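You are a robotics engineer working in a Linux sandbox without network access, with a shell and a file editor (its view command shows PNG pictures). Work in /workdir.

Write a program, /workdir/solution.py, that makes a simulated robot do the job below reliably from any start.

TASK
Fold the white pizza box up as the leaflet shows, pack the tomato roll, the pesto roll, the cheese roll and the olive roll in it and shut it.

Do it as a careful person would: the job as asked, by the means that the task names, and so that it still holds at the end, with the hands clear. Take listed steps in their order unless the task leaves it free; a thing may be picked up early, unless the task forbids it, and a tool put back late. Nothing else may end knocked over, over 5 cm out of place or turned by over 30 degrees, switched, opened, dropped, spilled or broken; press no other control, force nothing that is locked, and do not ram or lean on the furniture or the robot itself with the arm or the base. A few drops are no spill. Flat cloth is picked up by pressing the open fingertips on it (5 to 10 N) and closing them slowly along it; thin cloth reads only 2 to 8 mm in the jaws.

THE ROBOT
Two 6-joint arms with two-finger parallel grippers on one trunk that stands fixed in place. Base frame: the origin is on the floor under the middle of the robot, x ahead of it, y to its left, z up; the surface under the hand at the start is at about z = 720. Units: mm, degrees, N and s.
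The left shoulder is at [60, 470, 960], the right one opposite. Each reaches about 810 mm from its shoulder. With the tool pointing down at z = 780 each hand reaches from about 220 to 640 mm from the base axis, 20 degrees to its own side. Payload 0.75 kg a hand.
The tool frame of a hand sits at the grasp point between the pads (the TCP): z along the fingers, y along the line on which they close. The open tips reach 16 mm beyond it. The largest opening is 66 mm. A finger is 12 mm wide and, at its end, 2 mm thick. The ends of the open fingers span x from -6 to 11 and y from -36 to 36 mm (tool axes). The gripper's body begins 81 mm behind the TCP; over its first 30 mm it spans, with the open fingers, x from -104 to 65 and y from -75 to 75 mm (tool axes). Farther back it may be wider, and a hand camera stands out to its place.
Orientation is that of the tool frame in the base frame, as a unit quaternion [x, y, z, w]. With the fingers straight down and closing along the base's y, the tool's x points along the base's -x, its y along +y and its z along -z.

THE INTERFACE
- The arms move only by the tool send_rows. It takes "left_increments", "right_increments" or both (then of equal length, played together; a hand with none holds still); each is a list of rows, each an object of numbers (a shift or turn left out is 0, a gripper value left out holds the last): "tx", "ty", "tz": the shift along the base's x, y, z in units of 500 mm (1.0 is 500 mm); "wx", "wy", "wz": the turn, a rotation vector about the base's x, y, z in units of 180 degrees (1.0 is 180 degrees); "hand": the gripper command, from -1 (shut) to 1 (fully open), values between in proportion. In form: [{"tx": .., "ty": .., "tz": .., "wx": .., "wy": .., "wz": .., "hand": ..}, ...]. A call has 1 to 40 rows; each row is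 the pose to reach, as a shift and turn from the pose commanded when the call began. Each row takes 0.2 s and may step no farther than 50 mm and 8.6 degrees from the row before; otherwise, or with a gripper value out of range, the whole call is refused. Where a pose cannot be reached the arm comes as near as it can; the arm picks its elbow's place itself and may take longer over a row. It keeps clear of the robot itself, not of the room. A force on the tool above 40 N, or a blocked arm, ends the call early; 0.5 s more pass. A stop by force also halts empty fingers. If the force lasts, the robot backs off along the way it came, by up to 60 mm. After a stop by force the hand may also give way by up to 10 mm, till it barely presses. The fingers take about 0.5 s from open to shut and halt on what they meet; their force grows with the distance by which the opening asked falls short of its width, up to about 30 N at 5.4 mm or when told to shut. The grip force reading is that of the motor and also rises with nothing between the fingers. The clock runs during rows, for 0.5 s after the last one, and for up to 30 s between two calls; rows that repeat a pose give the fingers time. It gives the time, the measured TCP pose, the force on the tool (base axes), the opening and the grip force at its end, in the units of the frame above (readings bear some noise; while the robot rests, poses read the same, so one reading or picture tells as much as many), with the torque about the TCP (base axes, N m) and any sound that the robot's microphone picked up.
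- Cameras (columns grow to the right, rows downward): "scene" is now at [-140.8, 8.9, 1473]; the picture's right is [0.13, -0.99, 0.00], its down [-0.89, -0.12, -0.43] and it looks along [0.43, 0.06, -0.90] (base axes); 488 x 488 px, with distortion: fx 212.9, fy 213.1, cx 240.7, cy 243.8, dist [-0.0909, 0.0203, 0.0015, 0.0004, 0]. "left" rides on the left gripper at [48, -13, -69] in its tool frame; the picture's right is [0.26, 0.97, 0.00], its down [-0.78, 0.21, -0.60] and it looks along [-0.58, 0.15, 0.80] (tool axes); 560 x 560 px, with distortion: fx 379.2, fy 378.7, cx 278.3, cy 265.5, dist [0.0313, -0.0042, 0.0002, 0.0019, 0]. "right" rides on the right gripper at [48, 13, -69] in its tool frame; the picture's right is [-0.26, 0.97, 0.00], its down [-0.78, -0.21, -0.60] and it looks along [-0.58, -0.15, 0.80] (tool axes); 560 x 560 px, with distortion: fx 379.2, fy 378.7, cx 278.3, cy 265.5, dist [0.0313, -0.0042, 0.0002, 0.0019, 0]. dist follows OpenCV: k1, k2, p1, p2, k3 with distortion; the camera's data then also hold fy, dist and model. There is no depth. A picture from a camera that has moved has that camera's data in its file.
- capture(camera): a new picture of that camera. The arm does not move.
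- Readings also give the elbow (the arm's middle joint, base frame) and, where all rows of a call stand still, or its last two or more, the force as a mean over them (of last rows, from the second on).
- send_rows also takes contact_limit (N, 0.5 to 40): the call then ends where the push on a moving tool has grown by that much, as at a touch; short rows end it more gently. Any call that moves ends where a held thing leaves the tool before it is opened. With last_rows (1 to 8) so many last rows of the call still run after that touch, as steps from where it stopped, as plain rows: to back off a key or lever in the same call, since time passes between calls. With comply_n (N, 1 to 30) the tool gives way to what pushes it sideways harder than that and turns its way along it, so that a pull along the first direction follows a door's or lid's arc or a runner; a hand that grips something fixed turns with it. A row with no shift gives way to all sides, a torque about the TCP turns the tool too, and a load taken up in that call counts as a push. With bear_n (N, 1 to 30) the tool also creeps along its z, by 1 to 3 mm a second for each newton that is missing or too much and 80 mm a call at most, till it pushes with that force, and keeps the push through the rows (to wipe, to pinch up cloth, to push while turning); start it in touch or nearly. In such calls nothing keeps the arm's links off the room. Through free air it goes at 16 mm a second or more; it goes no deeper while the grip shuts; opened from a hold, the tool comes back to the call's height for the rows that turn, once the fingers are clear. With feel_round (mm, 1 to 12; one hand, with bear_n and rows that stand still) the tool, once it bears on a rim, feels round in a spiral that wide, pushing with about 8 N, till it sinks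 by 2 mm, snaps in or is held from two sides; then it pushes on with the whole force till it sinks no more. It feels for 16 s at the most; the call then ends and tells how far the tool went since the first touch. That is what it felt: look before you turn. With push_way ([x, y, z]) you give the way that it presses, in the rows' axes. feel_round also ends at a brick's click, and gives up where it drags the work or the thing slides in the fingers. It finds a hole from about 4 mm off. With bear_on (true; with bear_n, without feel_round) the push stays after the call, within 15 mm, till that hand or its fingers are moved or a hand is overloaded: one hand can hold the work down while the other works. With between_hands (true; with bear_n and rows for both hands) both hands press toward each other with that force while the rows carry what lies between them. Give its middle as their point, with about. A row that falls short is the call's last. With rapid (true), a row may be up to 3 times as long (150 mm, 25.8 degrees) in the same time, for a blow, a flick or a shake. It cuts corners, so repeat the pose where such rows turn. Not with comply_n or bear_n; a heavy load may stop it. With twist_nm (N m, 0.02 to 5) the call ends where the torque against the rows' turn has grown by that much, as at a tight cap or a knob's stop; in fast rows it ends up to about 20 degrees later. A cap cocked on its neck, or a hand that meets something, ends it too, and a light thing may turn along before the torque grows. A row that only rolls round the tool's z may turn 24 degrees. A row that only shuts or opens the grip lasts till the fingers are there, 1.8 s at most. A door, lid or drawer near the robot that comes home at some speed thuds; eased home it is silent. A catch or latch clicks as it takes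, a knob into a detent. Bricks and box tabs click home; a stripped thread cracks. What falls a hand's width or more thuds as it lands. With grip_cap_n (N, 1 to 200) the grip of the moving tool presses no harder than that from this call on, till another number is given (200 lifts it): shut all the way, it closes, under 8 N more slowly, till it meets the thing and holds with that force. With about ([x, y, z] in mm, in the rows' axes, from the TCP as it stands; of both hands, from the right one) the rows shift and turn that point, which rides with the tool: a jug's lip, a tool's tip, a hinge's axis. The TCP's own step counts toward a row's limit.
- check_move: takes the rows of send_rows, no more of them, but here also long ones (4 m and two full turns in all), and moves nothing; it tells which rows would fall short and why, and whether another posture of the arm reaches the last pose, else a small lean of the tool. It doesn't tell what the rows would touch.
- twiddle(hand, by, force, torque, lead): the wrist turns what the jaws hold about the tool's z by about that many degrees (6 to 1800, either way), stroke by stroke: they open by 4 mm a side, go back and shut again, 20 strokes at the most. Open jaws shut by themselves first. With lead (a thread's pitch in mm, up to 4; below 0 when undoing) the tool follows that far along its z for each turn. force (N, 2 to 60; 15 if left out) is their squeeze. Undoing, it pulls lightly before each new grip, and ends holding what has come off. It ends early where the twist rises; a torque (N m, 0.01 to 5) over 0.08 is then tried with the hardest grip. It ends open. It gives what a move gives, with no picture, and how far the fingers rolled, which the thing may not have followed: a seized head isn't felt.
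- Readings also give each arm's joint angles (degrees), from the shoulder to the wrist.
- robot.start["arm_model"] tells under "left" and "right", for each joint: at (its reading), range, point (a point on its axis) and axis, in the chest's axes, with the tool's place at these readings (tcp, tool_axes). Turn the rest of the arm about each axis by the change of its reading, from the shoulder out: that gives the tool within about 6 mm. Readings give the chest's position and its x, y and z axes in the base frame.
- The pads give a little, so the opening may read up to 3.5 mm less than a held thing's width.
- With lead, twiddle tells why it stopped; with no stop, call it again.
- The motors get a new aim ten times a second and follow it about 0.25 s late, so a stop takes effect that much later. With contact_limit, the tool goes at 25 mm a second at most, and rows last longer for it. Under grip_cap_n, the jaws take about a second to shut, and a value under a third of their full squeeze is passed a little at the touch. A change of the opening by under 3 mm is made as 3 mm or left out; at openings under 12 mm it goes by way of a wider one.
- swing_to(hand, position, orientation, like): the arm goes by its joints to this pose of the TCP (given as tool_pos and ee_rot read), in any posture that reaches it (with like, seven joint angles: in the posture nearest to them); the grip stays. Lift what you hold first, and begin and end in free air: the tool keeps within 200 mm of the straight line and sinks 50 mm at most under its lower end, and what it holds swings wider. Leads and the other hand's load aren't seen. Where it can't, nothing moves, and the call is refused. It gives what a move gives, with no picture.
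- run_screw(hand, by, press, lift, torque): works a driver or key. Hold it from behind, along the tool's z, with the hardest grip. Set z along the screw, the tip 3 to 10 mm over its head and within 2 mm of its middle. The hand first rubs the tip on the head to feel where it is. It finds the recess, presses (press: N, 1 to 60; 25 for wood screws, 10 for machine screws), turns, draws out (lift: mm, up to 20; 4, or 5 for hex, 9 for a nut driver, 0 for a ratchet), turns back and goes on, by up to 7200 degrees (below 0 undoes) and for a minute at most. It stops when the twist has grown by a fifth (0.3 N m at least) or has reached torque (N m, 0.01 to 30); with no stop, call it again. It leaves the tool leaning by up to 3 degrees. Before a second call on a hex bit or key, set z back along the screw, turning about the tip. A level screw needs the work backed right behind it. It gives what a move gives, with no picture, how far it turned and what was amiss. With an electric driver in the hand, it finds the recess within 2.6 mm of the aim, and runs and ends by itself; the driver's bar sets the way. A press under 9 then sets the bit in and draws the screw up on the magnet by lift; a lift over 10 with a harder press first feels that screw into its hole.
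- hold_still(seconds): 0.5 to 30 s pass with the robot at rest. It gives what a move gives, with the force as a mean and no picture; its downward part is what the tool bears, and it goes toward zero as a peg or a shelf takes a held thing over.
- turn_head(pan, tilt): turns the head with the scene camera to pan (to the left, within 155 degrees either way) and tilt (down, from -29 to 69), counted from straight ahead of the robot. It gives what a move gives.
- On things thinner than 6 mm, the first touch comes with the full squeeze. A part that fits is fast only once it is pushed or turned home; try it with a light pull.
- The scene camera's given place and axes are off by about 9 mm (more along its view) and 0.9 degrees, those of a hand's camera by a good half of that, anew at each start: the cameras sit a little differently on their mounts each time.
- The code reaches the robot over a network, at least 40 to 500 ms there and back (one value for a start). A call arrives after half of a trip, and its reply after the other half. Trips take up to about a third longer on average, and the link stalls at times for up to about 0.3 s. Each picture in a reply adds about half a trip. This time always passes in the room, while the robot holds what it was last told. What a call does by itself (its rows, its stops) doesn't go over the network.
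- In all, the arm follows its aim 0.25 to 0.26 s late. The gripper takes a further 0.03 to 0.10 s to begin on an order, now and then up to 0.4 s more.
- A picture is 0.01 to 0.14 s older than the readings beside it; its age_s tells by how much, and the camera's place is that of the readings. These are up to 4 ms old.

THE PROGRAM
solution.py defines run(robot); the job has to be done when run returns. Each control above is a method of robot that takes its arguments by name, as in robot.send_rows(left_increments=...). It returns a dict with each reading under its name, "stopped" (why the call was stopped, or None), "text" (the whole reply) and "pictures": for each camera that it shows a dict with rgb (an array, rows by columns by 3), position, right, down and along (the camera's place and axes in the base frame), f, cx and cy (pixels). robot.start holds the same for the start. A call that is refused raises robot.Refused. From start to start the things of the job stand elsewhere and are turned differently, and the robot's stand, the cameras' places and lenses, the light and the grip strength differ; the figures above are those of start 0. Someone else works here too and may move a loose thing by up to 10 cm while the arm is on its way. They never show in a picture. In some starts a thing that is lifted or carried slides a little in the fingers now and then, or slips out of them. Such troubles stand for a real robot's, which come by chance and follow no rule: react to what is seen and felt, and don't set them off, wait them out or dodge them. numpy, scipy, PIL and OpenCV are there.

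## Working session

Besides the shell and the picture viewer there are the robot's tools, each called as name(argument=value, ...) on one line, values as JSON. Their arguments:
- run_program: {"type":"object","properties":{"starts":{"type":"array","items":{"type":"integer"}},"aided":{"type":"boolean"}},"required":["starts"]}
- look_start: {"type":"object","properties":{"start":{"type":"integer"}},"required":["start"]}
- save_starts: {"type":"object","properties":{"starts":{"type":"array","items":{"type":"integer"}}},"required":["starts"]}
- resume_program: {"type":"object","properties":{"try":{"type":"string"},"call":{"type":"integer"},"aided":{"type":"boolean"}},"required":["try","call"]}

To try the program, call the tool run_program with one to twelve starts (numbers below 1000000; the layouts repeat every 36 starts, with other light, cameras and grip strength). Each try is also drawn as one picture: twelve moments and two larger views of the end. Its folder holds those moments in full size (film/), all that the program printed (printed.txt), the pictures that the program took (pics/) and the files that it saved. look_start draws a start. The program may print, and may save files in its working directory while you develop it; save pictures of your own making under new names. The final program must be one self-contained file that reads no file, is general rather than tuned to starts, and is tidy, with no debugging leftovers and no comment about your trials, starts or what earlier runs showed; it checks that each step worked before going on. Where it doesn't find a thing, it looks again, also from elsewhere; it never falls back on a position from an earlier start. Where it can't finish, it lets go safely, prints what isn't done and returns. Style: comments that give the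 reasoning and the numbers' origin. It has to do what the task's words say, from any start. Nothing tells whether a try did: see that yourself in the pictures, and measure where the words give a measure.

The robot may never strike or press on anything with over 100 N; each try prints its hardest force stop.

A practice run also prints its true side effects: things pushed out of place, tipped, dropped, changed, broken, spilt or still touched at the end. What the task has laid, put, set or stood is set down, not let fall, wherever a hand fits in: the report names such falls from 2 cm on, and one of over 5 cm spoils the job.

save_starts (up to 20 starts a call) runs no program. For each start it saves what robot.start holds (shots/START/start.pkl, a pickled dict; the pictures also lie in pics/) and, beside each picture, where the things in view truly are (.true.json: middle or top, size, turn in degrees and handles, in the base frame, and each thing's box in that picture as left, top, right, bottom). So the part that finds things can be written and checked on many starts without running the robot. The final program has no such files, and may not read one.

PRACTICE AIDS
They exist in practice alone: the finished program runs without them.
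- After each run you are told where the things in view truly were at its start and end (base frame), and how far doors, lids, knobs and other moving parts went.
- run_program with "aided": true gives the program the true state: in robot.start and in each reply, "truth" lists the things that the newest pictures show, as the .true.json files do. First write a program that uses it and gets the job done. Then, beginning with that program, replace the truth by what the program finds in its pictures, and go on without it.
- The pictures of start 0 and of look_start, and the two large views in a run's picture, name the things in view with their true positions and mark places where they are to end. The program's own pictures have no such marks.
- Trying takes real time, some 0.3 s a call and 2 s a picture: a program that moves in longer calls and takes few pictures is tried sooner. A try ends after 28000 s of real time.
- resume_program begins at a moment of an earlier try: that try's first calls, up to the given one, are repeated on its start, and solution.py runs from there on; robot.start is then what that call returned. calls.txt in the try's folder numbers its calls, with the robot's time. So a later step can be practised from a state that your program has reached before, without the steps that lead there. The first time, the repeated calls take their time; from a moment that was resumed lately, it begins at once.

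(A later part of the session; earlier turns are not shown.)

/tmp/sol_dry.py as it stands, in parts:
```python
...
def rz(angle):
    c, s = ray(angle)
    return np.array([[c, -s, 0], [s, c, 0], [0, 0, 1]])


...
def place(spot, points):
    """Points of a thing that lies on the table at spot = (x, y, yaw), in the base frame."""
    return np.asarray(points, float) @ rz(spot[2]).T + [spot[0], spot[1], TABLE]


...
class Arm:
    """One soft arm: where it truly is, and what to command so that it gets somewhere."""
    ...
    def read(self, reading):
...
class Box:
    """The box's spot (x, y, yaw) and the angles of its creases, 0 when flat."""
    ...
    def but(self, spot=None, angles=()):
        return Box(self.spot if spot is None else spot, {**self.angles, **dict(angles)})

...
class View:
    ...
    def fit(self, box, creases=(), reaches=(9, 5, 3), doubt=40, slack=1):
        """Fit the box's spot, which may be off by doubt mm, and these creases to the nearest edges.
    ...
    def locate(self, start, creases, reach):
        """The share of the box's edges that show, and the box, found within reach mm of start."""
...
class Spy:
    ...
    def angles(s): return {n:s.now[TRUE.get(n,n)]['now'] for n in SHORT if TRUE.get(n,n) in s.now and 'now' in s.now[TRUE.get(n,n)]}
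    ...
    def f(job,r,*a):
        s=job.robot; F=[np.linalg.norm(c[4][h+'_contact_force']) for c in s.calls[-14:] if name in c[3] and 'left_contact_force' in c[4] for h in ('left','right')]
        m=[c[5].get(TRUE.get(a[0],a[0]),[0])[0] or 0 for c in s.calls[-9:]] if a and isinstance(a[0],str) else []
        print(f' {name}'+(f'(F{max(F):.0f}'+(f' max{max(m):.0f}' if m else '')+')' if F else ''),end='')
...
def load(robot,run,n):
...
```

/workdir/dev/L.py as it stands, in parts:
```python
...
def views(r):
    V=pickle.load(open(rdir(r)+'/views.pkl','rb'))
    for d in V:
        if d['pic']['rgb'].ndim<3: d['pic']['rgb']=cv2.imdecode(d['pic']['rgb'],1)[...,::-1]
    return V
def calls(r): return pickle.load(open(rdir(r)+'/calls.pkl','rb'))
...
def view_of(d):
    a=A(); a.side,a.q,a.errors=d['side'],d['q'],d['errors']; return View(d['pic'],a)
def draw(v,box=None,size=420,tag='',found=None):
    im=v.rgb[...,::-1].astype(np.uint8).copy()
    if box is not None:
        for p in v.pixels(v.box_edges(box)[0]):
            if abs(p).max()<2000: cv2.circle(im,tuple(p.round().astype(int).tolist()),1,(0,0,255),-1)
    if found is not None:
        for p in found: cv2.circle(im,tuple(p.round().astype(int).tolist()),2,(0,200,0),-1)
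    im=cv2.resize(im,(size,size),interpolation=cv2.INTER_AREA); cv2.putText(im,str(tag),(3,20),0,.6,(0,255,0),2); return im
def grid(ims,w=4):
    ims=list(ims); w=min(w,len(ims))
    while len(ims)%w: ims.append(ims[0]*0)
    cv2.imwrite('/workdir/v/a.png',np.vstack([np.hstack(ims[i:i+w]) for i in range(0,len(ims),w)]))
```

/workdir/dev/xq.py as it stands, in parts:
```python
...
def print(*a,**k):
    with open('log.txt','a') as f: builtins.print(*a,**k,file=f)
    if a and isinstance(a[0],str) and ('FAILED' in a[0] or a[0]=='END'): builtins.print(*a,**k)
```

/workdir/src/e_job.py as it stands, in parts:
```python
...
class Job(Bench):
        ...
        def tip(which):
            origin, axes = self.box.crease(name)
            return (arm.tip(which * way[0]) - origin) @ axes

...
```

run_program(starts=[2017,2018,2020,2021,2023,2025,2026,2027,2029,2030,2032,2060])

```text
start 2017: the program ran to its end; ended at 1193 s after 631 calls; force stops 2, the hardest at 40 N; side effects: none; picture: runs/120_start2017/film.png
truly, at the start (base frame, mm): white pizza box middle [388.0, 190.0, 721.0], turned 5.0 degrees; tomato roll middle [343.0, -262.0, 742.0], turned -176.0 degrees; white pizza box inside top [388.0, 192.0, 723.0], turned 5.0 degrees; pesto roll middle [433.0, -256.0, 742.0], turned -96.0 degrees; cheese roll middle [337.0, -166.0, 742.0], turned -16.0 degrees; olive roll middle [427.0, -160.0, 742.0], turned 64.0 degrees; white pizza box front wall middle [399.0, 71.0, 721.0], turned to -0.0 degrees (shut 90.0, open 0.0); white pizza box wall top middle [402.0, 42.0, 721.0], turned to -0.0 degrees (shut 90.0, open 0.0); white pizza box inner wall middle [404.0, 14.0, 721.0], turned to -0.0 degrees (shut 90.0, open 0.0); white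 pizza box right front ear middle [523.0, 82.0, 721.0], turned to -0.0 degrees (shut 90.0, open 0.0); white pizza box left front ear middle [275.0, 59.0, 721.0], turned to -0.0 degrees (shut 90.0, open 0.0); white pizza box right side middle [513.0, 201.0, 721.0], turned to 0.0 degrees (shut 90.0, open 0.0); white pizza box left side middle [264.0, 179.0, 721.0], turned to 0.0 degrees (shut 90.0, open 0.0); serving board middle [385.0, -211.0, 726.0], turned -176.0 degrees; teal gym shorts middle [659.0, -324.0, 754.0], its own corners (two of the hem, then the upper outer ends) [[613.0, -314.0, 721.0], [622.0, -443.0, 721.0], [726.0, -442.0, 725.0], [752.0, -294.0, 722.0]], the middle of its top edge [679.0, -400.0, 721.0], 18% lying open; white pizza box back wall middle [378.0, 309.0, 721.0], turned to -0.0 degrees (shut 90.0, open 0.0)
truly, at the end (base frame, mm): white pizza box middle [420.0, 27.0, 721.0], turned 0.0 degrees; serving board middle [388.0, -209.0, 726.0], turned -175.0 degrees; teal gym shorts middle [659.0, -324.0, 754.0], its own corners (two of the hem, then the upper outer ends) [[613.0, -314.0, 721.0], [622.0, -443.0, 721.0], [726.0, -442.0, 725.0], [752.0, -294.0, 722.0]], the middle of its top edge [679.0, -400.0, 721.0], 18% lying open; white pizza box back wall middle [421.0, 122.0, 747.0], turned to 87.6 degrees (shut 90.0, open 0.0)
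truly, parts that move: white pizza box front wall turns from 90 (shut) to 0 (open) degrees: -0 at the start, -2.2 to 90.5 on the way, 89.4 at the end; white pizza box wall top turns from 90 (shut) to 0 (open) degrees: -0 at the start, -0.1 to 97.5 on the way, 87.7 at the end; white pizza box inner wall turns from 90 (shut) to 0 (open) degrees: -0 at the start, -0.1 to 109.8 on the way, 91.5 at the end; white pizza box right front ear turns from 90 (shut) to 0 (open) degrees: -0 at the start, -27.8 to 149.4 on the way, 89.6 at the end; white pizza box left front ear turns from 90 (shut) to 0 (open) degrees: -0 at the start, -18.2 to 155.1 on the way, 89.6 at the end; white pizza box right side turns from 90 (shut) to 0 (open) degrees: 0 at the start, 0 to 147.9 on the way, 89.6 at the end; white pizza box left side turns from 90 (shut) to 0 (open) degrees: 0 at the start, 0 to 144.1 on the way, 89.6 at the end; white pizza box back wall turns from 90 (shut) to 0 (open) degrees: -0 at the start, -0.7 to 90.5 on the way, 87.6 at the end
END

start 2018: the program ran to its end; ended at 1199 s after 632 calls; force stops 1, the hardest at 43 N; side effects: none; picture: runs/120_start2018/film.png
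truly, at the start (base frame, mm): white pizza box middle [366.0, 168.0, 721.0], turned -3.0 degrees; tomato roll middle [321.0, -292.0, 742.0], turned -149.0 degrees; white pizza box inside top [366.0, 170.0, 723.0], turned -3.0 degrees; pesto roll middle [398.0, -246.0, 742.0], turned -69.0 degrees; cheese roll middle [272.0, -209.0, 742.0], turned 11.0 degrees; olive roll middle [349.0, -163.0, 742.0], turned 91.0 degrees; white pizza box front wall middle [360.0, 48.0, 721.0], turned to -0.0 degrees (shut 90.0, open 0.0); white pizza box right side middle [491.0, 161.0, 721.0], turned to 0.0 degrees (shut 90.0, open 0.0); white pizza box right front ear middle [484.0, 41.0, 721.0], turned to -0.0 degrees (shut 90.0, open 0.0); white pizza box wall top middle [358.0, 19.0, 721.0], turned to -0.0 degrees (shut 90.0, open 0.0); white pizza box inner wall middle [356.0, -9.0, 721.0], turned to -0.0 degrees (shut 90.0, open 0.0); serving board middle [335.0, -227.0, 726.0], turned -149.0 degrees; white pizza box left side middle [242.0, 175.0, 721.0], turned to 0.0 degrees (shut 90.0, open 0.0); white pizza box back wall middle [373.0, 287.0, 721.0], turned to -0.0 degrees (shut 90.0, open 0.0); white pizza box left front ear middle [235.0, 55.0, 721.0], turned to -0.0 degrees (shut 90.0, open 0.0); white pizza box right back ear middle [497.0, 280.0, 721.0], turned to 0.0 degrees (shut 90.0, open 0.0)
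truly, at the end (base frame, mm): white pizza box middle [414.0, 42.0, 721.0], turned -5.0 degrees; serving board middle [340.0, -229.0, 726.0], turned -149.0 degrees; white pizza box back wall middle [422.0, 137.0, 747.0], turned to 87.6 degrees (shut 90.0, open 0.0); teal gym shorts middle [659.0, -324.0, 754.0], its own corners (two of the hem, then the upper outer ends) [[613.0, -314.0, 721.0], [622.0, -443.0, 721.0], [726.0, -443.0, 725.0], [752.0, -294.0, 722.0]], the middle of its top edge [679.0, -400.0, 721.0], 18% lying open
truly, parts that move: white pizza box front wall turns from 90 (shut) to 0 (open) degrees: -0 at the start, -2.7 to 90.5 on the way, 89.4 at the end; white pizza box right side turns from 90 (shut) to 0 (open) degrees: 0 at the start, 0 to 148.4 on the way, 89.6 at the end; white pizza box right front ear turns from 90 (shut) to 0 (open) degrees: -0 at the start, -28.6 to 150.9 on the way, 89.6 at the end; white pizza box wall top turns from 90 (shut) to 0 (open) degrees: -0 at the start, -0.1 to 97.8 on the way, 88.1 at the end; white pizza box inner wall turns from 90 (shut) to 0 (open) degrees: -0 at the start, -0 to 109.2 on the way, 91.1 at the end; white pizza box left side turns from 90 (shut) to 0 (open) degrees: 0 at the start, 0 to 144.9 on the way, 89.6 at the end; white pizza box back wall turns from 90 (shut) to 0 (open) degrees: -0 at the start, -0.8 to 90.5 on the way, 87.6 at the end; white pizza box left front ear turns from 90 (shut) to 0 (open) degrees: -0 at the start, -20.4 to 154 on the way, 89.6 at the end
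END

start 2020: the program ran to its end; ended at 1270 s after 654 calls; force stops 3, the hardest at 49 N; side effects: none; picture: runs/120_start2020/film.png
truly, at the start (base frame, mm): white pizza box middle [400.0, 264.0, 721.0], turned -30.0 degrees; tomato roll middle [390.0, -106.0, 742.0], turned 158.0 degrees; white pizza box inside top [401.0, 266.0, 723.0], turned -30.0 degrees; pesto roll middle [474.0, -139.0, 742.0], turned -122.0 degrees; cheese roll middle [426.0, -17.0, 742.0], turned -42.0 degrees; olive roll middle [510.0, -50.0, 742.0], turned 38.0 degrees; white pizza box front wall middle [341.0, 160.0, 721.0], turned to -0.0 degrees (shut 90.0, open 0.0); white pizza box right side middle [508.0, 203.0, 721.0], turned to 0.0 degrees (shut 90.0, open 0.0); white pizza box left side middle [292.0, 326.0, 721.0], turned to 0.0 degrees (shut 90.0, open 0.0); white pizza box back wall middle [459.0, 368.0, 721.0], turned to -0.0 degrees (shut 90.0, open 0.0); white pizza box wall top middle [326.0, 135.0, 721.0], turned to -0.0 degrees (shut 90.0, open 0.0); white pizza box right front ear middle [449.0, 98.0, 721.0], turned to -0.0 degrees (shut 90.0, open 0.0); white pizza box inner wall middle [312.0, 111.0, 721.0], turned to -0.0 degrees (shut 90.0, open 0.0); white pizza box left front ear middle [232.0, 222.0, 721.0], turned to -0.0 degrees (shut 90.0, open 0.0); serving board middle [450.0, -78.0, 726.0], turned 158.0 degrees; white pizza box right back ear middle [567.0, 306.0, 721.0], turned to 0.0 degrees (shut 90.0, open 0.0)
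truly, at the end (base frame, mm): white pizza box left back ear middle [367.0, 280.0, 747.0], turned to 89.5 degrees (shut 90.0, open 0.0); white pizza box back wall middle [438.0, 273.0, 747.0], turned to 87.6 degrees (shut 90.0, open 0.0); white pizza box left lid wing middle [329.0, 198.0, 750.0], turned to 88.0 degrees (shut 90.0, open 0.0); white pizza box lid middle [424.0, 186.0, 770.0], turned to 93.9 degrees (shut 90.0, open 0.0); white pizza box left side middle [325.0, 194.0, 747.0], turned to 89.5 degrees (shut 90.0, open 0.0); white pizza box right lid wing middle [517.0, 168.0, 750.0], turned to 88.0 degrees (shut 90.0, open 0.0); white pizza box right side middle [521.0, 163.0, 747.0], turned to 90.0 degrees (shut 90.0, open 0.0)
truly, parts that move: white pizza box front wall turns from 90 (shut) to 0 (open) degrees: -0 at the start, -1.4 to 90.5 on the way, 89.4 at the end; white pizza box right side turns from 90 (shut) to 0 (open) degrees: 0 at the start, 0 to 153.6 on the way, 90 at the end; white pizza box left side turns from 90 (shut) to 0 (open) degrees: 0 at the start, 0 to 147 on the way, 89.5 at the end; white pizza box back wall turns from 90 (shut) to 0 (open) degrees: -0 at the start, -1.9 to 90.5 on the way, 87.6 at the end; white pizza box wall top turns from 90 (shut) to 0 (open) degrees: -0 at the start, -0.2 to 97.6 on the way, 88.5 at the end; white pizza box right front ear turns from 90 (shut) to 0 (open) degrees: -0 at the start, -48 to 154.7 on the way, 89.6 at the end; white pizza box inner wall turns from 90 (shut) to 0 (open) degrees: -0 at the start, -0 to 109.8 on the way, 90.7 at the end; white pizza box left front ear turns from 90 (shut) to 0 (open) degrees: -0 at the start, -26.5 to 154.8 on the way, 89.6 at the end
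END

start 2021: the program ran to its end; ended at 1237 s after 597 calls; force stops 1, the hardest at 40 N; side effects: none; picture: runs/120_start2021/film.png
truly, at the start (base frame, mm): white pizza box middle [475.0, 231.0, 721.0], turned -15.0 degrees; tomato roll middle [432.0, -131.0, 742.0], turned 129.0 degrees; white pizza box inside top [476.0, 233.0, 723.0], turned -15.0 degrees; pesto roll middle [489.0, -200.0, 742.0], turned -151.0 degrees; cheese roll middle [506.0, -70.0, 742.0], turned -71.0 degrees; olive roll middle [563.0, -139.0, 742.0], turned 9.0 degrees; white pizza box left side middle [355.0, 263.0, 721.0], turned to 0.0 degrees (shut 90.0, open 0.0); white pizza box left front ear middle [324.0, 147.0, 721.0], turned to -0.0 degrees (shut 90.0, open 0.0); white pizza box front wall middle [444.0, 115.0, 721.0], turned to -0.0 degrees (shut 90.0, open 0.0); white pizza box wall top middle [437.0, 87.0, 721.0], turned to -0.0 degrees (shut 90.0, open 0.0); white pizza box inner wall middle [430.0, 60.0, 721.0], turned to -0.0 degrees (shut 90.0, open 0.0); white pizza box left back ear middle [386.0, 378.0, 721.0], turned to 0.0 degrees (shut 90.0, open 0.0); white pizza box back wall middle [506.0, 347.0, 721.0], turned to -0.0 degrees (shut 90.0, open 0.0); white pizza box right side middle [596.0, 199.0, 721.0], turned to 0.0 degrees (shut 90.0, open 0.0); serving board middle [497.0, -135.0, 726.0], turned 129.0 degrees; white pizza box right front ear middle [565.0, 83.0, 721.0], turned to -0.0 degrees (shut 90.0, open 0.0)
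truly, at the end (base frame, mm): white pizza box middle [411.0, 134.0, 721.0], turned 1.0 degrees; white pizza box back wall middle [409.0, 229.0, 747.0], turned to 87.6 degrees (shut 90.0, open 0.0); white pizza box lid middle [410.0, 141.0, 769.0], turned to 94.5 degrees (shut 90.0, open 0.0); white pizza box left lid wing middle [315.0, 137.0, 749.0], turned to 88.0 degrees (shut 90.0, open 0.0); white pizza box left side middle [311.0, 133.0, 747.0], turned to 89.6 degrees (shut 90.0, open 0.0)
truly, parts that move: white pizza box left side turns from 90 (shut) to 0 (open) degrees: 0 at the start, 0 to 143.4 on the way, 89.6 at the end; white pizza box left front ear turns from 90 (shut) to 0 (open) degrees: -0 at the start, -16 to 154 on the way, 89.6 at the end; white pizza box front wall turns from 90 (shut) to 0 (open) degrees: -0 at the start, -3.8 to 90.7 on the way, 89.4 at the end; white pizza box wall top turns from 90 (shut) to 0 (open) degrees: -0 at the start, -0.1 to 96.9 on the way, 88.3 at the end; white pizza box inner wall turns from 90 (shut) to 0 (open) degrees: -0 at the start, -0 to 109.6 on the way, 90.9 at the end; white pizza box left back ear turns from 90 (shut) to 0 (open) degrees: 0 at the start, -16.3 to 155.6 on the way, 89.5 at the end; white pizza box back wall turns from 90 (shut) to 0 (open) degrees: -0 at the start, -0.7 to 90.5 on the way, 87.6 at the end; white pizza box right side turns from 90 (shut) to 0 (open) degrees: 0 at the start, 0 to 148 on the way, 89.6 at the end
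END

start 2023: the program ran to its end; ended at 1303 s after 633 calls; force stops 1, the hardest at 43 N; side effects: none; picture: runs/120_start2023/film.png
truly, at the start (base frame, mm): white pizza box middle [449.0, 289.0, 721.0], turned -18.0 degrees; tomato roll middle [509.0, -99.0, 742.0], turned -8.0 degrees; white pizza box inside top [449.0, 290.0, 723.0], turned -18.0 degrees; pesto roll middle [420.0, -87.0, 742.0], turned 72.0 degrees; cheese roll middle [496.0, -194.0, 742.0], turned 152.0 degrees; olive roll middle [407.0, -182.0, 742.0], turned -128.0 degrees; white pizza box front wall middle [413.0, 174.0, 721.0], turned to -0.0 degrees (shut 90.0, open 0.0); white pizza box wall top middle [404.0, 147.0, 721.0], turned to -0.0 degrees (shut 90.0, open 0.0); white pizza box inner wall middle [395.0, 120.0, 721.0], turned to -0.0 degrees (shut 90.0, open 0.0); white pizza box left front ear middle [294.0, 212.0, 721.0], turned to -0.0 degrees (shut 90.0, open 0.0); white pizza box left side middle [330.0, 326.0, 721.0], turned to 0.0 degrees (shut 90.0, open 0.0); white pizza box right front ear middle [531.0, 137.0, 721.0], turned to -0.0 degrees (shut 90.0, open 0.0); white pizza box right side middle [568.0, 251.0, 721.0], turned to 0.0 degrees (shut 90.0, open 0.0); white pizza box back wall middle [485.0, 403.0, 721.0], turned to -0.0 degrees (shut 90.0, open 0.0); serving board middle [458.0, -140.0, 726.0], turned -8.0 degrees; white pizza box left back ear middle [366.0, 440.0, 721.0], turned to 0.0 degrees (shut 90.0, open 0.0)
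truly, at the end (base frame, mm): white pizza box middle [421.0, 110.0, 721.0], turned 0.0 degrees; white pizza box back wall middle [421.0, 205.0, 747.0], turned to 87.6 degrees (shut 90.0, open 0.0); white pizza box lid middle [421.0, 117.0, 769.0], turned to 94.5 degrees (shut 90.0, open 0.0); white pizza box left lid wing middle [326.0, 114.0, 749.0], turned to 88.1 degrees (shut 90.0, open 0.0)
truly, parts that move: white pizza box front wall turns from 90 (shut) to 0 (open) degrees: -0 at the start, -1.8 to 90.5 on the way, 89.4 at the end; white pizza box wall top turns from 90 (shut) to 0 (open) degrees: -0 at the start, -0.3 to 97.7 on the way, 88.9 at the end; white pizza box inner wall turns from 90 (shut) to 0 (open) degrees: -0 at the start, -0 to 109.3 on the way, 90.3 at the end; white pizza box left front ear turns from 90 (shut) to 0 (open) degrees: -0 at the start, -22.2 to 155.8 on the way, 89.6 at the end; white pizza box left side turns from 90 (shut) to 0 (open) degrees: 0 at the start, 0 to 145.6 on the way, 89.6 at the end; white pizza box right front ear turns from 90 (shut) to 0 (open) degrees: -0 at the start, -46.5 to 154.1 on the way, 89.6 at the end; white pizza box right side turns from 90 (shut) to 0 (open) degrees: 0 at the start, 0 to 152.8 on the way, 90.7 at the end; white pizza box back wall turns from 90 (shut) to 0 (open) degrees: -0 at the start, -0.9 to 90.5 on the way, 87.6 at the end
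END

start 2025: the program ran to its end; ended at 1155 s after 593 calls; force stops 1, the hardest at 47 N; side effects: none; picture: runs/120_start2025/film.png
truly, at the start (base frame, mm): white pizza box middle [447.0, 220.0, 721.0], turned -1.0 degrees; tomato roll middle [313.0, -130.0, 742.0], turned 95.0 degrees; white pizza box inside top [447.0, 221.0, 723.0], turned -1.0 degrees; pesto roll middle [321.0, -219.0, 742.0], turned 175.0 degrees; cheese roll middle [409.0, -121.0, 742.0], turned -105.0 degrees; olive roll middle [417.0, -211.0, 742.0], turned -25.0 degrees; serving board middle [365.0, -170.0, 726.0], turned 95.0 degrees; white pizza box left front ear middle [321.0, 101.0, 721.0], turned to -0.0 degrees (shut 90.0, open 0.0); white pizza box left side middle [323.0, 221.0, 721.0], turned to 0.0 degrees (shut 90.0, open 0.0); white pizza box front wall middle [445.0, 100.0, 721.0], turned to -0.0 degrees (shut 90.0, open 0.0); white pizza box wall top middle [445.0, 71.0, 721.0], turned to -0.0 degrees (shut 90.0, open 0.0); white pizza box inner wall middle [445.0, 43.0, 721.0], turned to -0.0 degrees (shut 90.0, open 0.0); white pizza box left back ear middle [324.0, 341.0, 721.0], turned to 0.0 degrees (shut 90.0, open 0.0); white pizza box right front ear middle [570.0, 98.0, 721.0], turned to -0.0 degrees (shut 90.0, open 0.0); white pizza box back wall middle [449.0, 339.0, 721.0], turned to -0.0 degrees (shut 90.0, open 0.0); white pizza box right side middle [572.0, 218.0, 721.0], turned to 0.0 degrees (shut 90.0, open 0.0)
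truly, at the end (base frame, mm): white pizza box middle [423.0, 72.0, 721.0], turned 0.0 degrees; serving board middle [368.0, -173.0, 726.0], turned 96.0 degrees; white pizza box back wall middle [423.0, 167.0, 747.0], turned to 87.6 degrees (shut 90.0, open 0.0)
truly, parts that move: white pizza box left front ear turns from 90 (shut) to 0 (open) degrees: -0 at the start, -21.8 to 150.7 on the way, 89.6 at the end; white pizza box left side turns from 90 (shut) to 0 (open) degrees: 0 at the start, 0 to 145.4 on the way, 89.7 at the end; white pizza box front wall turns from 90 (shut) to 0 (open) degrees: -0 at the start, -1.3 to 90.5 on the way, 89.4 at the end; white pizza box wall top turns from 90 (shut) to 0 (open) degrees: -0 at the start, -0.2 to 97.8 on the way, 88.6 at the end; white pizza box inner wall turns from 90 (shut) to 0 (open) degrees: -0 at the start, -0.1 to 109.3 on the way, 90.6 at the end; white pizza box left back ear turns from 90 (shut) to 0 (open) degrees: 0 at the start, -22.1 to 157.3 on the way, 89.5 at the end; white pizza box right front ear turns from 90 (shut) to 0 (open) degrees: -0 at the start, -27.8 to 151.5 on the way, 89.6 at the end; white pizza box back wall turns from 90 (shut) to 0 (open) degrees: -0 at the start, -0.9 to 90.5 on the way, 87.6 at the end
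END

start 2026: the program ran to its end; ended at 1206 s after 589 calls; force stops 1, the hardest at 40 N; side effects: none; picture: runs/120_start2026/film.png
truly, at the start (base frame, mm): white pizza box middle [367.0, 192.0, 721.0], turned 19.0 degrees; tomato roll middle [368.0, -88.0, 742.0], turned 78.0 degrees; white pizza box inside top [366.0, 193.0, 723.0], turned 19.0 degrees; pesto roll middle [350.0, -176.0, 742.0], turned 158.0 degrees; cheese roll middle [462.0, -107.0, 742.0], turned -122.0 degrees; olive roll middle [444.0, -195.0, 742.0], turned -42.0 degrees; white pizza box left side middle [249.0, 151.0, 721.0], turned to 0.0 degrees (shut 90.0, open 0.0); white pizza box front wall middle [406.0, 79.0, 721.0], turned to -0.0 degrees (shut 90.0, open 0.0); white pizza box left front ear middle [289.0, 38.0, 721.0], turned to -0.0 degrees (shut 90.0, open 0.0); white pizza box wall top middle [416.0, 51.0, 721.0], turned to -0.0 degrees (shut 90.0, open 0.0); white pizza box inner wall middle [425.0, 25.0, 721.0], turned to -0.0 degrees (shut 90.0, open 0.0); white pizza box back wall middle [328.0, 305.0, 721.0], turned to -0.0 degrees (shut 90.0, open 0.0); white pizza box left back ear middle [210.0, 264.0, 721.0], turned to 0.0 degrees (shut 90.0, open 0.0); white pizza box right side middle [485.0, 233.0, 721.0], turned to 0.0 degrees (shut 90.0, open 0.0); white pizza box right front ear middle [524.0, 119.0, 721.0], turned to -0.0 degrees (shut 90.0, open 0.0); serving board middle [406.0, -142.0, 726.0], turned 78.0 degrees
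truly, at the end (base frame, mm): white pizza box middle [414.0, 115.0, 721.0], turned -1.0 degrees; white pizza box back wall middle [416.0, 210.0, 747.0], turned to 87.6 degrees (shut 90.0, open 0.0); white pizza box lid middle [415.0, 122.0, 769.0], turned to 94.5 degrees (shut 90.0, open 0.0); white pizza box left lid wing middle [319.0, 121.0, 749.0], turned to 88.0 degrees (shut 90.0, open 0.0); white pizza box left side middle [315.0, 116.0, 747.0], turned to 89.6 degrees (shut 90.0, open 0.0)
truly, parts that move: white pizza box left side turns from 90 (shut) to 0 (open) degrees: 0 at the start, 0 to 144.5 on the way, 89.6 at the end; white pizza box front wall turns from 90 (shut) to 0 (open) degrees: -0 at the start, -2.8 to 90.4 on the way, 89.4 at the end; white pizza box left front ear turns from 90 (shut) to 0 (open) degrees: -0 at the start, -19.2 to 153.7 on the way, 89.6 at the end; white pizza box wall top turns from 90 (shut) to 0 (open) degrees: -0 at the start, -0.2 to 97.5 on the way, 88.2 at the end; white pizza box inner wall turns from 90 (shut) to 0 (open) degrees: -0 at the start, -0 to 109.1 on the way, 91 at the end; white pizza box back wall turns from 90 (shut) to 0 (open) degrees: -0 at the start, -0.6 to 90.5 on the way, 87.6 at the end; white pizza box left back ear turns from 90 (shut) to 0 (open) degrees: 0 at the start, -8.1 to 157.2 on the way, 89.5 at the end; white pizza box right side turns from 90 (shut) to 0 (open) degrees: 0 at the start, 0 to 148 on the way, 89.7 at the end
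END

start 2027: the program ran to its end; ended at 1195 s after 595 calls; force stops 2, the hardest at 48 N; side effects: none; picture: runs/120_start2027/film.png
truly, at the start (base frame, mm): white pizza box middle [351.0, 229.0, 721.0], turned -4.0 degrees; tomato roll middle [358.0, -115.0, 742.0], turned 111.0 degrees; white pizza box inside top [351.0, 230.0, 723.0], turned -4.0 degrees; pesto roll middle [390.0, -199.0, 742.0], turned -169.0 degrees; cheese roll middle [448.0, -81.0, 742.0], turned -89.0 degrees; olive roll middle [480.0, -165.0, 742.0], turned -9.0 degrees; white pizza box right side middle [475.0, 221.0, 721.0], turned to 0.0 degrees (shut 90.0, open 0.0); white pizza box back wall middle [359.0, 348.0, 721.0], turned to -0.0 degrees (shut 90.0, open 0.0); serving board middle [419.0, -140.0, 726.0], turned 111.0 degrees; white pizza box front wall middle [343.0, 109.0, 721.0], turned to -0.0 degrees (shut 90.0, open 0.0); white pizza box right back ear middle [483.0, 340.0, 721.0], turned to 0.0 degrees (shut 90.0, open 0.0); white pizza box right front ear middle [467.0, 101.0, 721.0], turned to -0.0 degrees (shut 90.0, open 0.0); white pizza box wall top middle [341.0, 80.0, 721.0], turned to -0.0 degrees (shut 90.0, open 0.0); white pizza box left side middle [226.0, 237.0, 721.0], turned to 0.0 degrees (shut 90.0, open 0.0); white pizza box inner wall middle [340.0, 52.0, 721.0], turned to -0.0 degrees (shut 90.0, open 0.0); white pizza box left back ear middle [234.0, 356.0, 721.0], turned to 0.0 degrees (shut 90.0, open 0.0)
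truly, at the end (base frame, mm): white pizza box middle [419.0, 119.0, 721.0], turned -1.0 degrees; white pizza box back wall middle [420.0, 214.0, 747.0], turned to 87.6 degrees (shut 90.0, open 0.0); white pizza box lid middle [419.0, 126.0, 769.0], turned to 94.5 degrees (shut 90.0, open 0.0); white pizza box left lid wing middle [324.0, 125.0, 749.0], turned to 88.0 degrees (shut 90.0, open 0.0); white pizza box left side middle [320.0, 120.0, 747.0], turned to 89.6 degrees (shut 90.0, open 0.0)
truly, parts that move: white pizza box right side turns from 90 (shut) to 0 (open) degrees: 0 at the start, 0 to 143.7 on the way, 89.6 at the end; white pizza box back wall turns from 90 (shut) to 0 (open) degrees: -0 at the start, -1.2 to 90.5 on the way, 87.6 at the end; white pizza box front wall turns from 90 (shut) to 0 (open) degrees: -0 at the start, -1.9 to 90.7 on the way, 89.4 at the end; white pizza box right back ear turns from 90 (shut) to 0 (open) degrees: 0 at the start, -17.3 to 156.4 on the way, 89.5 at the end; white pizza box right front ear turns from 90 (shut) to 0 (open) degrees: -0 at the start, -17 to 151.7 on the way, 89.6 at the end; white pizza box wall top turns from 90 (shut) to 0 (open) degrees: -0 at the start, -0.2 to 97.7 on the way, 88.4 at the end; white pizza box left side turns from 90 (shut) to 0 (open) degrees: 0 at the start, 0 to 145 on the way, 89.6 at the end; white pizza box inner wall turns from 90 (shut) to 0 (open) degrees: -0 at the start, -0 to 109.3 on the way, 90.8 at the end
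END

start 2029: the program ran to its end; ended at 1276 s after 586 calls; force stops 2, the hardest at 47 N; side effects: none; picture: runs/120_start2029/film.png
truly, at the start (base frame, mm): white pizza box middle [471.0, 300.0, 721.0], turned -10.0 degrees; tomato roll middle [304.0, -18.0, 742.0], turned 88.0 degrees; white pizza box inside top [471.0, 302.0, 723.0], turned -10.0 degrees; pesto roll middle [302.0, -108.0, 742.0], turned 168.0 degrees; cheese roll middle [400.0, -21.0, 742.0], turned -112.0 degrees; olive roll middle [398.0, -110.0, 742.0], turned -32.0 degrees; white pizza box front wall middle [450.0, 182.0, 721.0], turned to -0.0 degrees (shut 90.0, open 0.0); white pizza box wall top middle [445.0, 154.0, 721.0], turned to -0.0 degrees (shut 90.0, open 0.0); white pizza box left side middle [348.0, 322.0, 721.0], turned to 0.0 degrees (shut 90.0, open 0.0); white pizza box left front ear middle [327.0, 204.0, 721.0], turned to -0.0 degrees (shut 90.0, open 0.0); white pizza box inner wall middle [440.0, 126.0, 721.0], turned to -0.0 degrees (shut 90.0, open 0.0); serving board middle [351.0, -64.0, 726.0], turned 88.0 degrees; white pizza box right side middle [594.0, 278.0, 721.0], turned to 0.0 degrees (shut 90.0, open 0.0); white pizza box right front ear middle [572.0, 160.0, 721.0], turned to -0.0 degrees (shut 90.0, open 0.0); white pizza box back wall middle [492.0, 418.0, 721.0], turned to -0.0 degrees (shut 90.0, open 0.0); white pizza box left back ear middle [369.0, 440.0, 721.0], turned to 0.0 degrees (shut 90.0, open 0.0)
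truly, at the end (base frame, mm): white pizza box middle [425.0, 171.0, 721.0], turned -1.0 degrees; white pizza box back wall middle [427.0, 266.0, 747.0], turned to 87.6 degrees (shut 90.0, open 0.0); white pizza box lid middle [425.0, 178.0, 769.0], turned to 94.5 degrees (shut 90.0, open 0.0); white pizza box left lid wing middle [330.0, 177.0, 749.0], turned to 88.0 degrees (shut 90.0, open 0.0); white pizza box left side middle [326.0, 173.0, 747.0], turned to 89.6 degrees (shut 90.0, open 0.0); white pizza box right lid wing middle [520.0, 173.0, 749.0], turned to 88.2 degrees (shut 90.0, open 0.0); white pizza box right side middle [524.0, 169.0, 747.0], turned to 90.2 degrees (shut 90.0, open 0.0)
truly, parts that move: white pizza box front wall turns from 90 (shut) to 0 (open) degrees: -0 at the start, -1.3 to 90.4 on the way, 89.4 at the end; white pizza box wall top turns from 90 (shut) to 0 (open) degrees: -0 at the start, -0.1 to 97.5 on the way, 89.2 at the end; white pizza box left side turns from 90 (shut) to 0 (open) degrees: 0 at the start, 0 to 145.6 on the way, 89.6 at the end; white pizza box left front ear turns from 90 (shut) to 0 (open) degrees: -0 at the start, -22.3 to 153 on the way, 89.6 at the end; white pizza box inner wall turns from 90 (shut) to 0 (open) degrees: -0 at the start, -0 to 110 on the way, 90 at the end; white pizza box right side turns from 90 (shut) to 0 (open) degrees: 0 at the start, 0 to 156.4 on the way, 90.2 at the end; white pizza box right front ear turns from 90 (shut) to 0 (open) degrees: -0 at the start, -59.1 to 154.4 on the way, 89.6 at the end; white pizza box back wall turns from 90 (shut) to 0 (open) degrees: -0 at the start, -0.7 to 90.5 on the way, 87.6 at the end
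END

start 2030: the program ran to its end; ended at 1368 s after 642 calls; force stops 2, the hardest at 50 N; side effects: none; picture: runs/120_start2030/film.png
truly, at the start (base frame, mm): white pizza box middle [457.0, 262.0, 721.0], turned -20.0 degrees; tomato roll middle [409.0, -182.0, 742.0], turned -180.0 degrees; white pizza box inside top [457.0, 263.0, 723.0], turned -20.0 degrees; pesto roll middle [499.0, -182.0, 742.0], turned -100.0 degrees; cheese roll middle [409.0, -86.0, 742.0], turned -20.0 degrees; olive roll middle [499.0, -86.0, 742.0], turned 60.0 degrees; serving board middle [454.0, -134.0, 726.0], turned -180.0 degrees; white pizza box inner wall middle [395.0, 96.0, 721.0], turned to -0.0 degrees (shut 90.0, open 0.0); white pizza box left front ear middle [298.0, 192.0, 721.0], turned to -0.0 degrees (shut 90.0, open 0.0); white pizza box wall top middle [405.0, 122.0, 721.0], turned to -0.0 degrees (shut 90.0, open 0.0); white pizza box front wall middle [415.0, 149.0, 721.0], turned to -0.0 degrees (shut 90.0, open 0.0); white pizza box left side middle [340.0, 305.0, 721.0], turned to 0.0 degrees (shut 90.0, open 0.0); white pizza box right front ear middle [532.0, 106.0, 721.0], turned to -0.0 degrees (shut 90.0, open 0.0); white pizza box right side middle [574.0, 219.0, 721.0], turned to 0.0 degrees (shut 90.0, open 0.0); white pizza box left back ear middle [381.0, 417.0, 721.0], turned to 0.0 degrees (shut 90.0, open 0.0); white pizza box back wall middle [498.0, 374.0, 721.0], turned to -0.0 degrees (shut 90.0, open 0.0)
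truly, at the end (base frame, mm): white pizza box middle [419.0, 101.0, 721.0], turned 0.0 degrees; white pizza box left back ear middle [349.0, 192.0, 747.0], turned to 89.5 degrees (shut 90.0, open 0.0); white pizza box back wall middle [420.0, 196.0, 747.0], turned to 87.6 degrees (shut 90.0, open 0.0)
truly, parts that move: white pizza box inner wall turns from 90 (shut) to 0 (open) degrees: -0 at the start, -0 to 110.1 on the way, 90.6 at the end; white pizza box left front ear turns from 90 (shut) to 0 (open) degrees: -0 at the start, -22.9 to 154.4 on the way, 89.6 at the end; white pizza box wall top turns from 90 (shut) to 0 (open) degrees: -0 at the start, -0.2 to 97.8 on the way, 88.5 at the end; white pizza box front wall turns from 90 (shut) to 0 (open) degrees: -0 at the start, -3.1 to 90.6 on the way, 89.4 at the end; white pizza box left side turns from 90 (shut) to 0 (open) degrees: 0 at the start, 0 to 145.8 on the way, 89.6 at the end; white pizza box right front ear turns from 90 (shut) to 0 (open) degrees: -0 at the start, -27.8 to 150.1 on the way, 89.6 at the end; white pizza box right side turns from 90 (shut) to 0 (open) degrees: 0 at the start, 0 to 148 on the way, 89.6 at the end; white pizza box left back ear turns from 90 (shut) to 0 (open) degrees: 0 at the start, -23.2 to 155.3 on the way, 89.5 at the end
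END

start 2032: the program ran to its end; ended at 1307 s after 668 calls; force stops 0; side effects: none; picture: runs/120_start2032/film.png
truly, at the start (base frame, mm): white pizza box middle [413.0, 190.0, 721.0], turned 13.0 degrees; tomato roll middle [386.0, -220.0, 742.0], turned 136.0 degrees; white pizza box inside top [412.0, 192.0, 723.0], turned 13.0 degrees; pesto roll middle [450.0, -283.0, 742.0], turned -144.0 degrees; cheese roll middle [453.0, -152.0, 742.0], turned -64.0 degrees; olive roll middle [517.0, -215.0, 742.0], turned 16.0 degrees; white pizza box front wall middle [440.0, 74.0, 721.0], turned to -0.0 degrees (shut 90.0, open 0.0); white pizza box left side middle [291.0, 162.0, 721.0], turned to 0.0 degrees (shut 90.0, open 0.0); white pizza box wall top middle [447.0, 46.0, 721.0], turned to -0.0 degrees (shut 90.0, open 0.0); white pizza box left front ear middle [319.0, 45.0, 721.0], turned to -0.0 degrees (shut 90.0, open 0.0); white pizza box inner wall middle [453.0, 18.0, 721.0], turned to -0.0 degrees (shut 90.0, open 0.0); white pizza box right side middle [534.0, 219.0, 721.0], turned to 0.0 degrees (shut 90.0, open 0.0); white pizza box back wall middle [385.0, 307.0, 721.0], turned to -0.0 degrees (shut 90.0, open 0.0); white pizza box right front ear middle [561.0, 102.0, 721.0], turned to -0.0 degrees (shut 90.0, open 0.0); serving board middle [452.0, -218.0, 726.0], turned 136.0 degrees; white pizza box left back ear middle [264.0, 278.0, 721.0], turned to 0.0 degrees (shut 90.0, open 0.0)
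truly, at the end (base frame, mm): white pizza box middle [414.0, 54.0, 721.0], turned -1.0 degrees; serving board middle [455.0, -210.0, 726.0], turned 136.0 degrees; white pizza box back wall middle [416.0, 149.0, 747.0], turned to 87.6 degrees (shut 90.0, open 0.0)
truly, parts that move: white pizza box front wall turns from 90 (shut) to 0 (open) degrees: -0 at the start, -0.9 to 90.5 on the way, 89.4 at the end; white pizza box left side turns from 90 (shut) to 0 (open) degrees: 0 at the start, 0 to 146.2 on the way, 89.6 at the end; white pizza box wall top turns from 90 (shut) to 0 (open) degrees: -0 at the start, -0.6 to 97.5 on the way, 91.1 at the end; white pizza box left front ear turns from 90 (shut) to 0 (open) degrees: -0 at the start, -24 to 154.8 on the way, 89.6 at the end; white pizza box inner wall turns from 90 (shut) to 0 (open) degrees: -0 at the start, -0 to 109 on the way, 88.1 at the end; white pizza box right side turns from 90 (shut) to 0 (open) degrees: 0 at the start, 0 to 147.4 on the way, 89.6 at the end; white pizza box back wall turns from 90 (shut) to 0 (open) degrees: -0 at the start, -0.6 to 90.5 on the way, 87.6 at the end; white pizza box right front ear turns from 90 (shut) to 0 (open) degrees: -0 at the start, -26.9 to 151.7 on the way, 89.6 at the end
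END

start 2060: the program ran to its end; ended at 1240 s after 619 calls; force stops 3, the hardest at 46 N; side effects: none; picture: runs/120_start2060/film.png
truly, at the start (base frame, mm): white pizza box middle [421.0, 351.0, 721.0], turned -11.0 degrees; tomato roll middle [512.0, -45.0, 742.0], turned -7.0 degrees; white pizza box inside top [422.0, 353.0, 723.0], turned -11.0 degrees; pesto roll middle [422.0, -33.0, 742.0], turned 73.0 degrees; cheese roll middle [499.0, -140.0, 742.0], turned 153.0 degrees; olive roll middle [410.0, -128.0, 742.0], turned -127.0 degrees; white pizza box back wall middle [445.0, 469.0, 721.0], turned to -0.0 degrees (shut 90.0, open 0.0); white pizza box left side middle [299.0, 375.0, 721.0], turned to 0.0 degrees (shut 90.0, open 0.0); white pizza box right side middle [544.0, 327.0, 721.0], turned to 0.0 degrees (shut 90.0, open 0.0); white pizza box front wall middle [398.0, 234.0, 721.0], turned to -0.0 degrees (shut 90.0, open 0.0); serving board middle [461.0, -87.0, 726.0], turned -7.0 degrees; white pizza box left back ear middle [322.0, 492.0, 721.0], turned to 0.0 degrees (shut 90.0, open 0.0); white pizza box wall top middle [393.0, 205.0, 721.0], turned to -0.0 degrees (shut 90.0, open 0.0); white pizza box right back ear middle [567.0, 444.0, 721.0], turned to 0.0 degrees (shut 90.0, open 0.0); white pizza box left front ear middle [276.0, 258.0, 721.0], turned to -0.0 degrees (shut 90.0, open 0.0); white pizza box right front ear middle [520.0, 209.0, 721.0], turned to -0.0 degrees (shut 90.0, open 0.0)
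truly, at the end (base frame, mm): white pizza box middle [418.0, 165.0, 721.0], turned -3.0 degrees; white pizza box back wall middle [422.0, 260.0, 747.0], turned to 87.6 degrees (shut 90.0, open 0.0); white pizza box lid middle [418.0, 172.0, 769.0], turned to 94.5 degrees (shut 90.0, open 0.0); white pizza box left lid wing middle [323.0, 174.0, 749.0], turned to 88.0 degrees (shut 90.0, open 0.0); white pizza box left side middle [319.0, 170.0, 747.0], turned to 89.6 degrees (shut 90.0, open 0.0); white pizza box right lid wing middle [513.0, 165.0, 749.0], turned to 88.0 degrees (shut 90.0, open 0.0)
truly, parts that move: white pizza box back wall turns from 90 (shut) to 0 (open) degrees: -0 at the start, -1 to 90.5 on the way, 87.6 at the end; white pizza box left side turns from 90 (shut) to 0 (open) degrees: 0 at the start, 0 to 145 on the way, 89.6 at the end; white pizza box right side turns from 90 (shut) to 0 (open) degrees: 0 at the start, 0 to 151.6 on the way, 89.9 at the end; white pizza box front wall turns from 90 (shut) to 0 (open) degrees: -0 at the start, -1.3 to 90.6 on the way, 89.5 at the end; white pizza box left back ear turns from 90 (shut) to 0 (open) degrees: 0 at the start, -20.8 to 154.6 on the way, 89.5 at the end; white pizza box wall top turns from 90 (shut) to 0 (open) degrees: -0 at the start, -0.2 to 97.5 on the way, 80.6 at the end; white pizza box right back ear turns from 90 (shut) to 0 (open) degrees: 0 at the start, -41.6 to 154.4 on the way, 89.5 at the end; white pizza box left front ear turns from 90 (shut) to 0 (open) degrees: -0 at the start, -20.5 to 154.7 on the way, 89.6 at the end
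END
```

```bash
cd /workdir; sed -n '/== start_inner_wall/,/== lock_front/p' runs/120_start2060/log.txt | cut -c1-600; cat > /tmp/a.py <<'E'
exec(open('/workdir/dev/L.py').read())
for d in sorted(glob.glob('/workdir/runs/120_*')):
    C=pickle.load(open(d+'/calls.pkl','rb')); CK={int(f.split('_')[-1][:-4]):f for f in glob.glob(d+'/ck_*.pkl')}
    I=[c for c in C if 'press_front' in c[3] and c[1]!='capture']
    ck0=pickle.load(open(CK[max(n for n in CK if n<=I[0][0])],'rb'))
    ck=pickle.load(open(CK[min(n for n in CK if n>I[-1][0])],'rb')); spot=ck['box'][0]; o=[]
    V=[v for v in pickle.load(open(d+'/views.pkl','rb')) if v['n']>I[-1][0]][0]
    for c in I[-5:-1]:
        arm=Arm.__new__(Arm); arm.side='right'; arm.errors=ck['right']['errors']; arm.read(c[4])
        t=(arm.tip()-place(spot,[0,0,0]))@rz(spot[2]); o.append(f"{t[1]:.1f},{t[2]:.1f}F{c[4]['right_contact_force'][2]:.0f}")
    print(d[-4:],I[-1][0],ck0['box'][0],V['spot'],spot,*o)
E
python3 /tmp/a.py
```

```text
== start_inner_wall ck314 t620 
 carry_by_side(F29) 324lookl [389  82  -1]; 332lookr [391  85  -2];  ! 348 ['lock_front', 'roll_front'] stopped in row 2 (right hand): the held thing left the tool; []
 roll_front(F30)  ! 361 ['seat_front', 'rock']  ['heard: click, click']
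 seat_front(F28) 379lookl [387  67  -1];
== lock_front ck379 t742 
2017 391 [394.7  74.    0.5] [392.6  70.8   0.5] [391.6  73.3   0.2] -90.3,54.2F9 -89.9,54.2F13 -90.0,53.3F16 -90.1,52.9F22
2018 391 [393.8  75.8  -0.4] [391.3  74.   -0.2] [389.1  74.8  -0.6] -88.2,54.9F7 -87.4,54.5F12 -87.4,54.2F17 -87.6,54.1F20
2020 385 [391.9  78.5  -0.1] [390.2  75.3  -0.5] [389.2  77.   -1.1] -88.1,53.4F8 -87.5,53.1F11 -87.9,52.7F16 -88.0,52.2F23
2021 357 [392.6  78.1   0.3] [393.4  77.6   0.1] [390.3  75.9   0.1] -86.0,54.0F7 -84.9,53.6F13 -84.9,53.6F15 -85.3,52.8F22
2023 392 [392.5  74.2   0.5] [391.5  68.8   0. ] [390.1  70.6  -0.6] -90.9,53.8F10 -90.9,53.7F12 -90.4,52.6F18 -90.8,52.5F24
2025 353 [391.4  74.    0.4] [393.3  75.   -0. ] [391.6  75.8  -0.2] -90.4,56.1F9 -90.4,56.4F-0 -89.2,55.1F17 -89.4,54.1F23
2026 348 [391.1  79.3  -0.4] [392.1  79.4  -0.4] [389.4  76.   -0.2] -83.4,53.9F7 -83.1,53.8F11 -83.1,53.7F14 -83.5,52.7F19
2027 355 [391.8  70.8   0.7] [393.1  70.6   0.2] [392.4  72.6  -0.1] -89.6,55.0F9 -89.2,54.9F9 -89.1,54.4F14 -89.2,54.0F21
2029 344 [395.4  74.    0.4] [391.   72.2   0.4] [389.1  74.7  -0.2] -89.5,55.1F9 -89.5,55.1F8 -89.0,54.6F15 -89.2,54.1F23
2030 384 [392.9  74.6   0.4] [391.7  72.6  -0.2] [388.6  75.   -0.5] -91.1,54.9F9 -90.8,54.8F11 -89.7,54.3F18 -90.1,53.6F22
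2032 409 [391.7  75.7   0.6] [393.1  74.6   0.8] [391.2  74.3   0.3] -86.1,54.6F10 -86.0,54.3F11 -86.0,54.1F15 -86.1,52.9F24
2060 375 [391.5  84.8  -1.8] [393.   93.8  -1.6] [387.2  67.4  -1.2] -61.6,52.2F4 -62.8,46.2F5 -64.2,43.9F7 -71.4,24.4F5
```

```bash
cd /workdir; cat > /tmp/a.py <<'E'
exec(open('/workdir/dev/L.py').read())
ims=[]
for r in ['120:2060','120:2026']:
  V=views(r); C=calls(r); I=[c[0] for c in C if 'press_front' in c[3] and c[1]=='capture']
  for d in V:
    if d['n'] in I:
        v=view_of(d); b=Box(d['spot'],d['angles']); bb,(p,px,_),(f,s)=v.fit(b,(),(14,7,4),4)
        print(r,d['n'],b.spot,bb.spot,f.sum(),s.sum(),{k:round(a) for k,a in b.angles.items() if a}); print(v.locate(b,(),20)[0],v.locate(b,(),20)[1].spot)
        ims+= [draw(v,b,400,r),draw(v,b.but(bb.spot),400,'fit',px)]
grid(ims,4)
E
python3 /tmp/a.py
```

```text
120:2060 368 [392.9  87.8  -1.8] [393.   93.8  -1.6] 164 214 {'front wall': 90, 'wall top': 82, 'inner wall': 98, 'far side': 90, 'far front ear': 90, 'far back ear': 90, 'near side': 90, 'near front ear': 90, 'near back ear': 90}
0.848780487804878 [388.5  84.6  -1.6]
120:2026 341 [394.2  79.8  -0.8] [392.1  79.4  -0.4] 158 175 {'front wall': 90, 'wall top': 82, 'inner wall': 98, 'far side': 90, 'far front ear': 90, 'far back ear': 90, 'near side': 90, 'near front ear': 90, 'near back ear': 90}
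0.7201834862385321 [395.9  88.6  -0.3]
```

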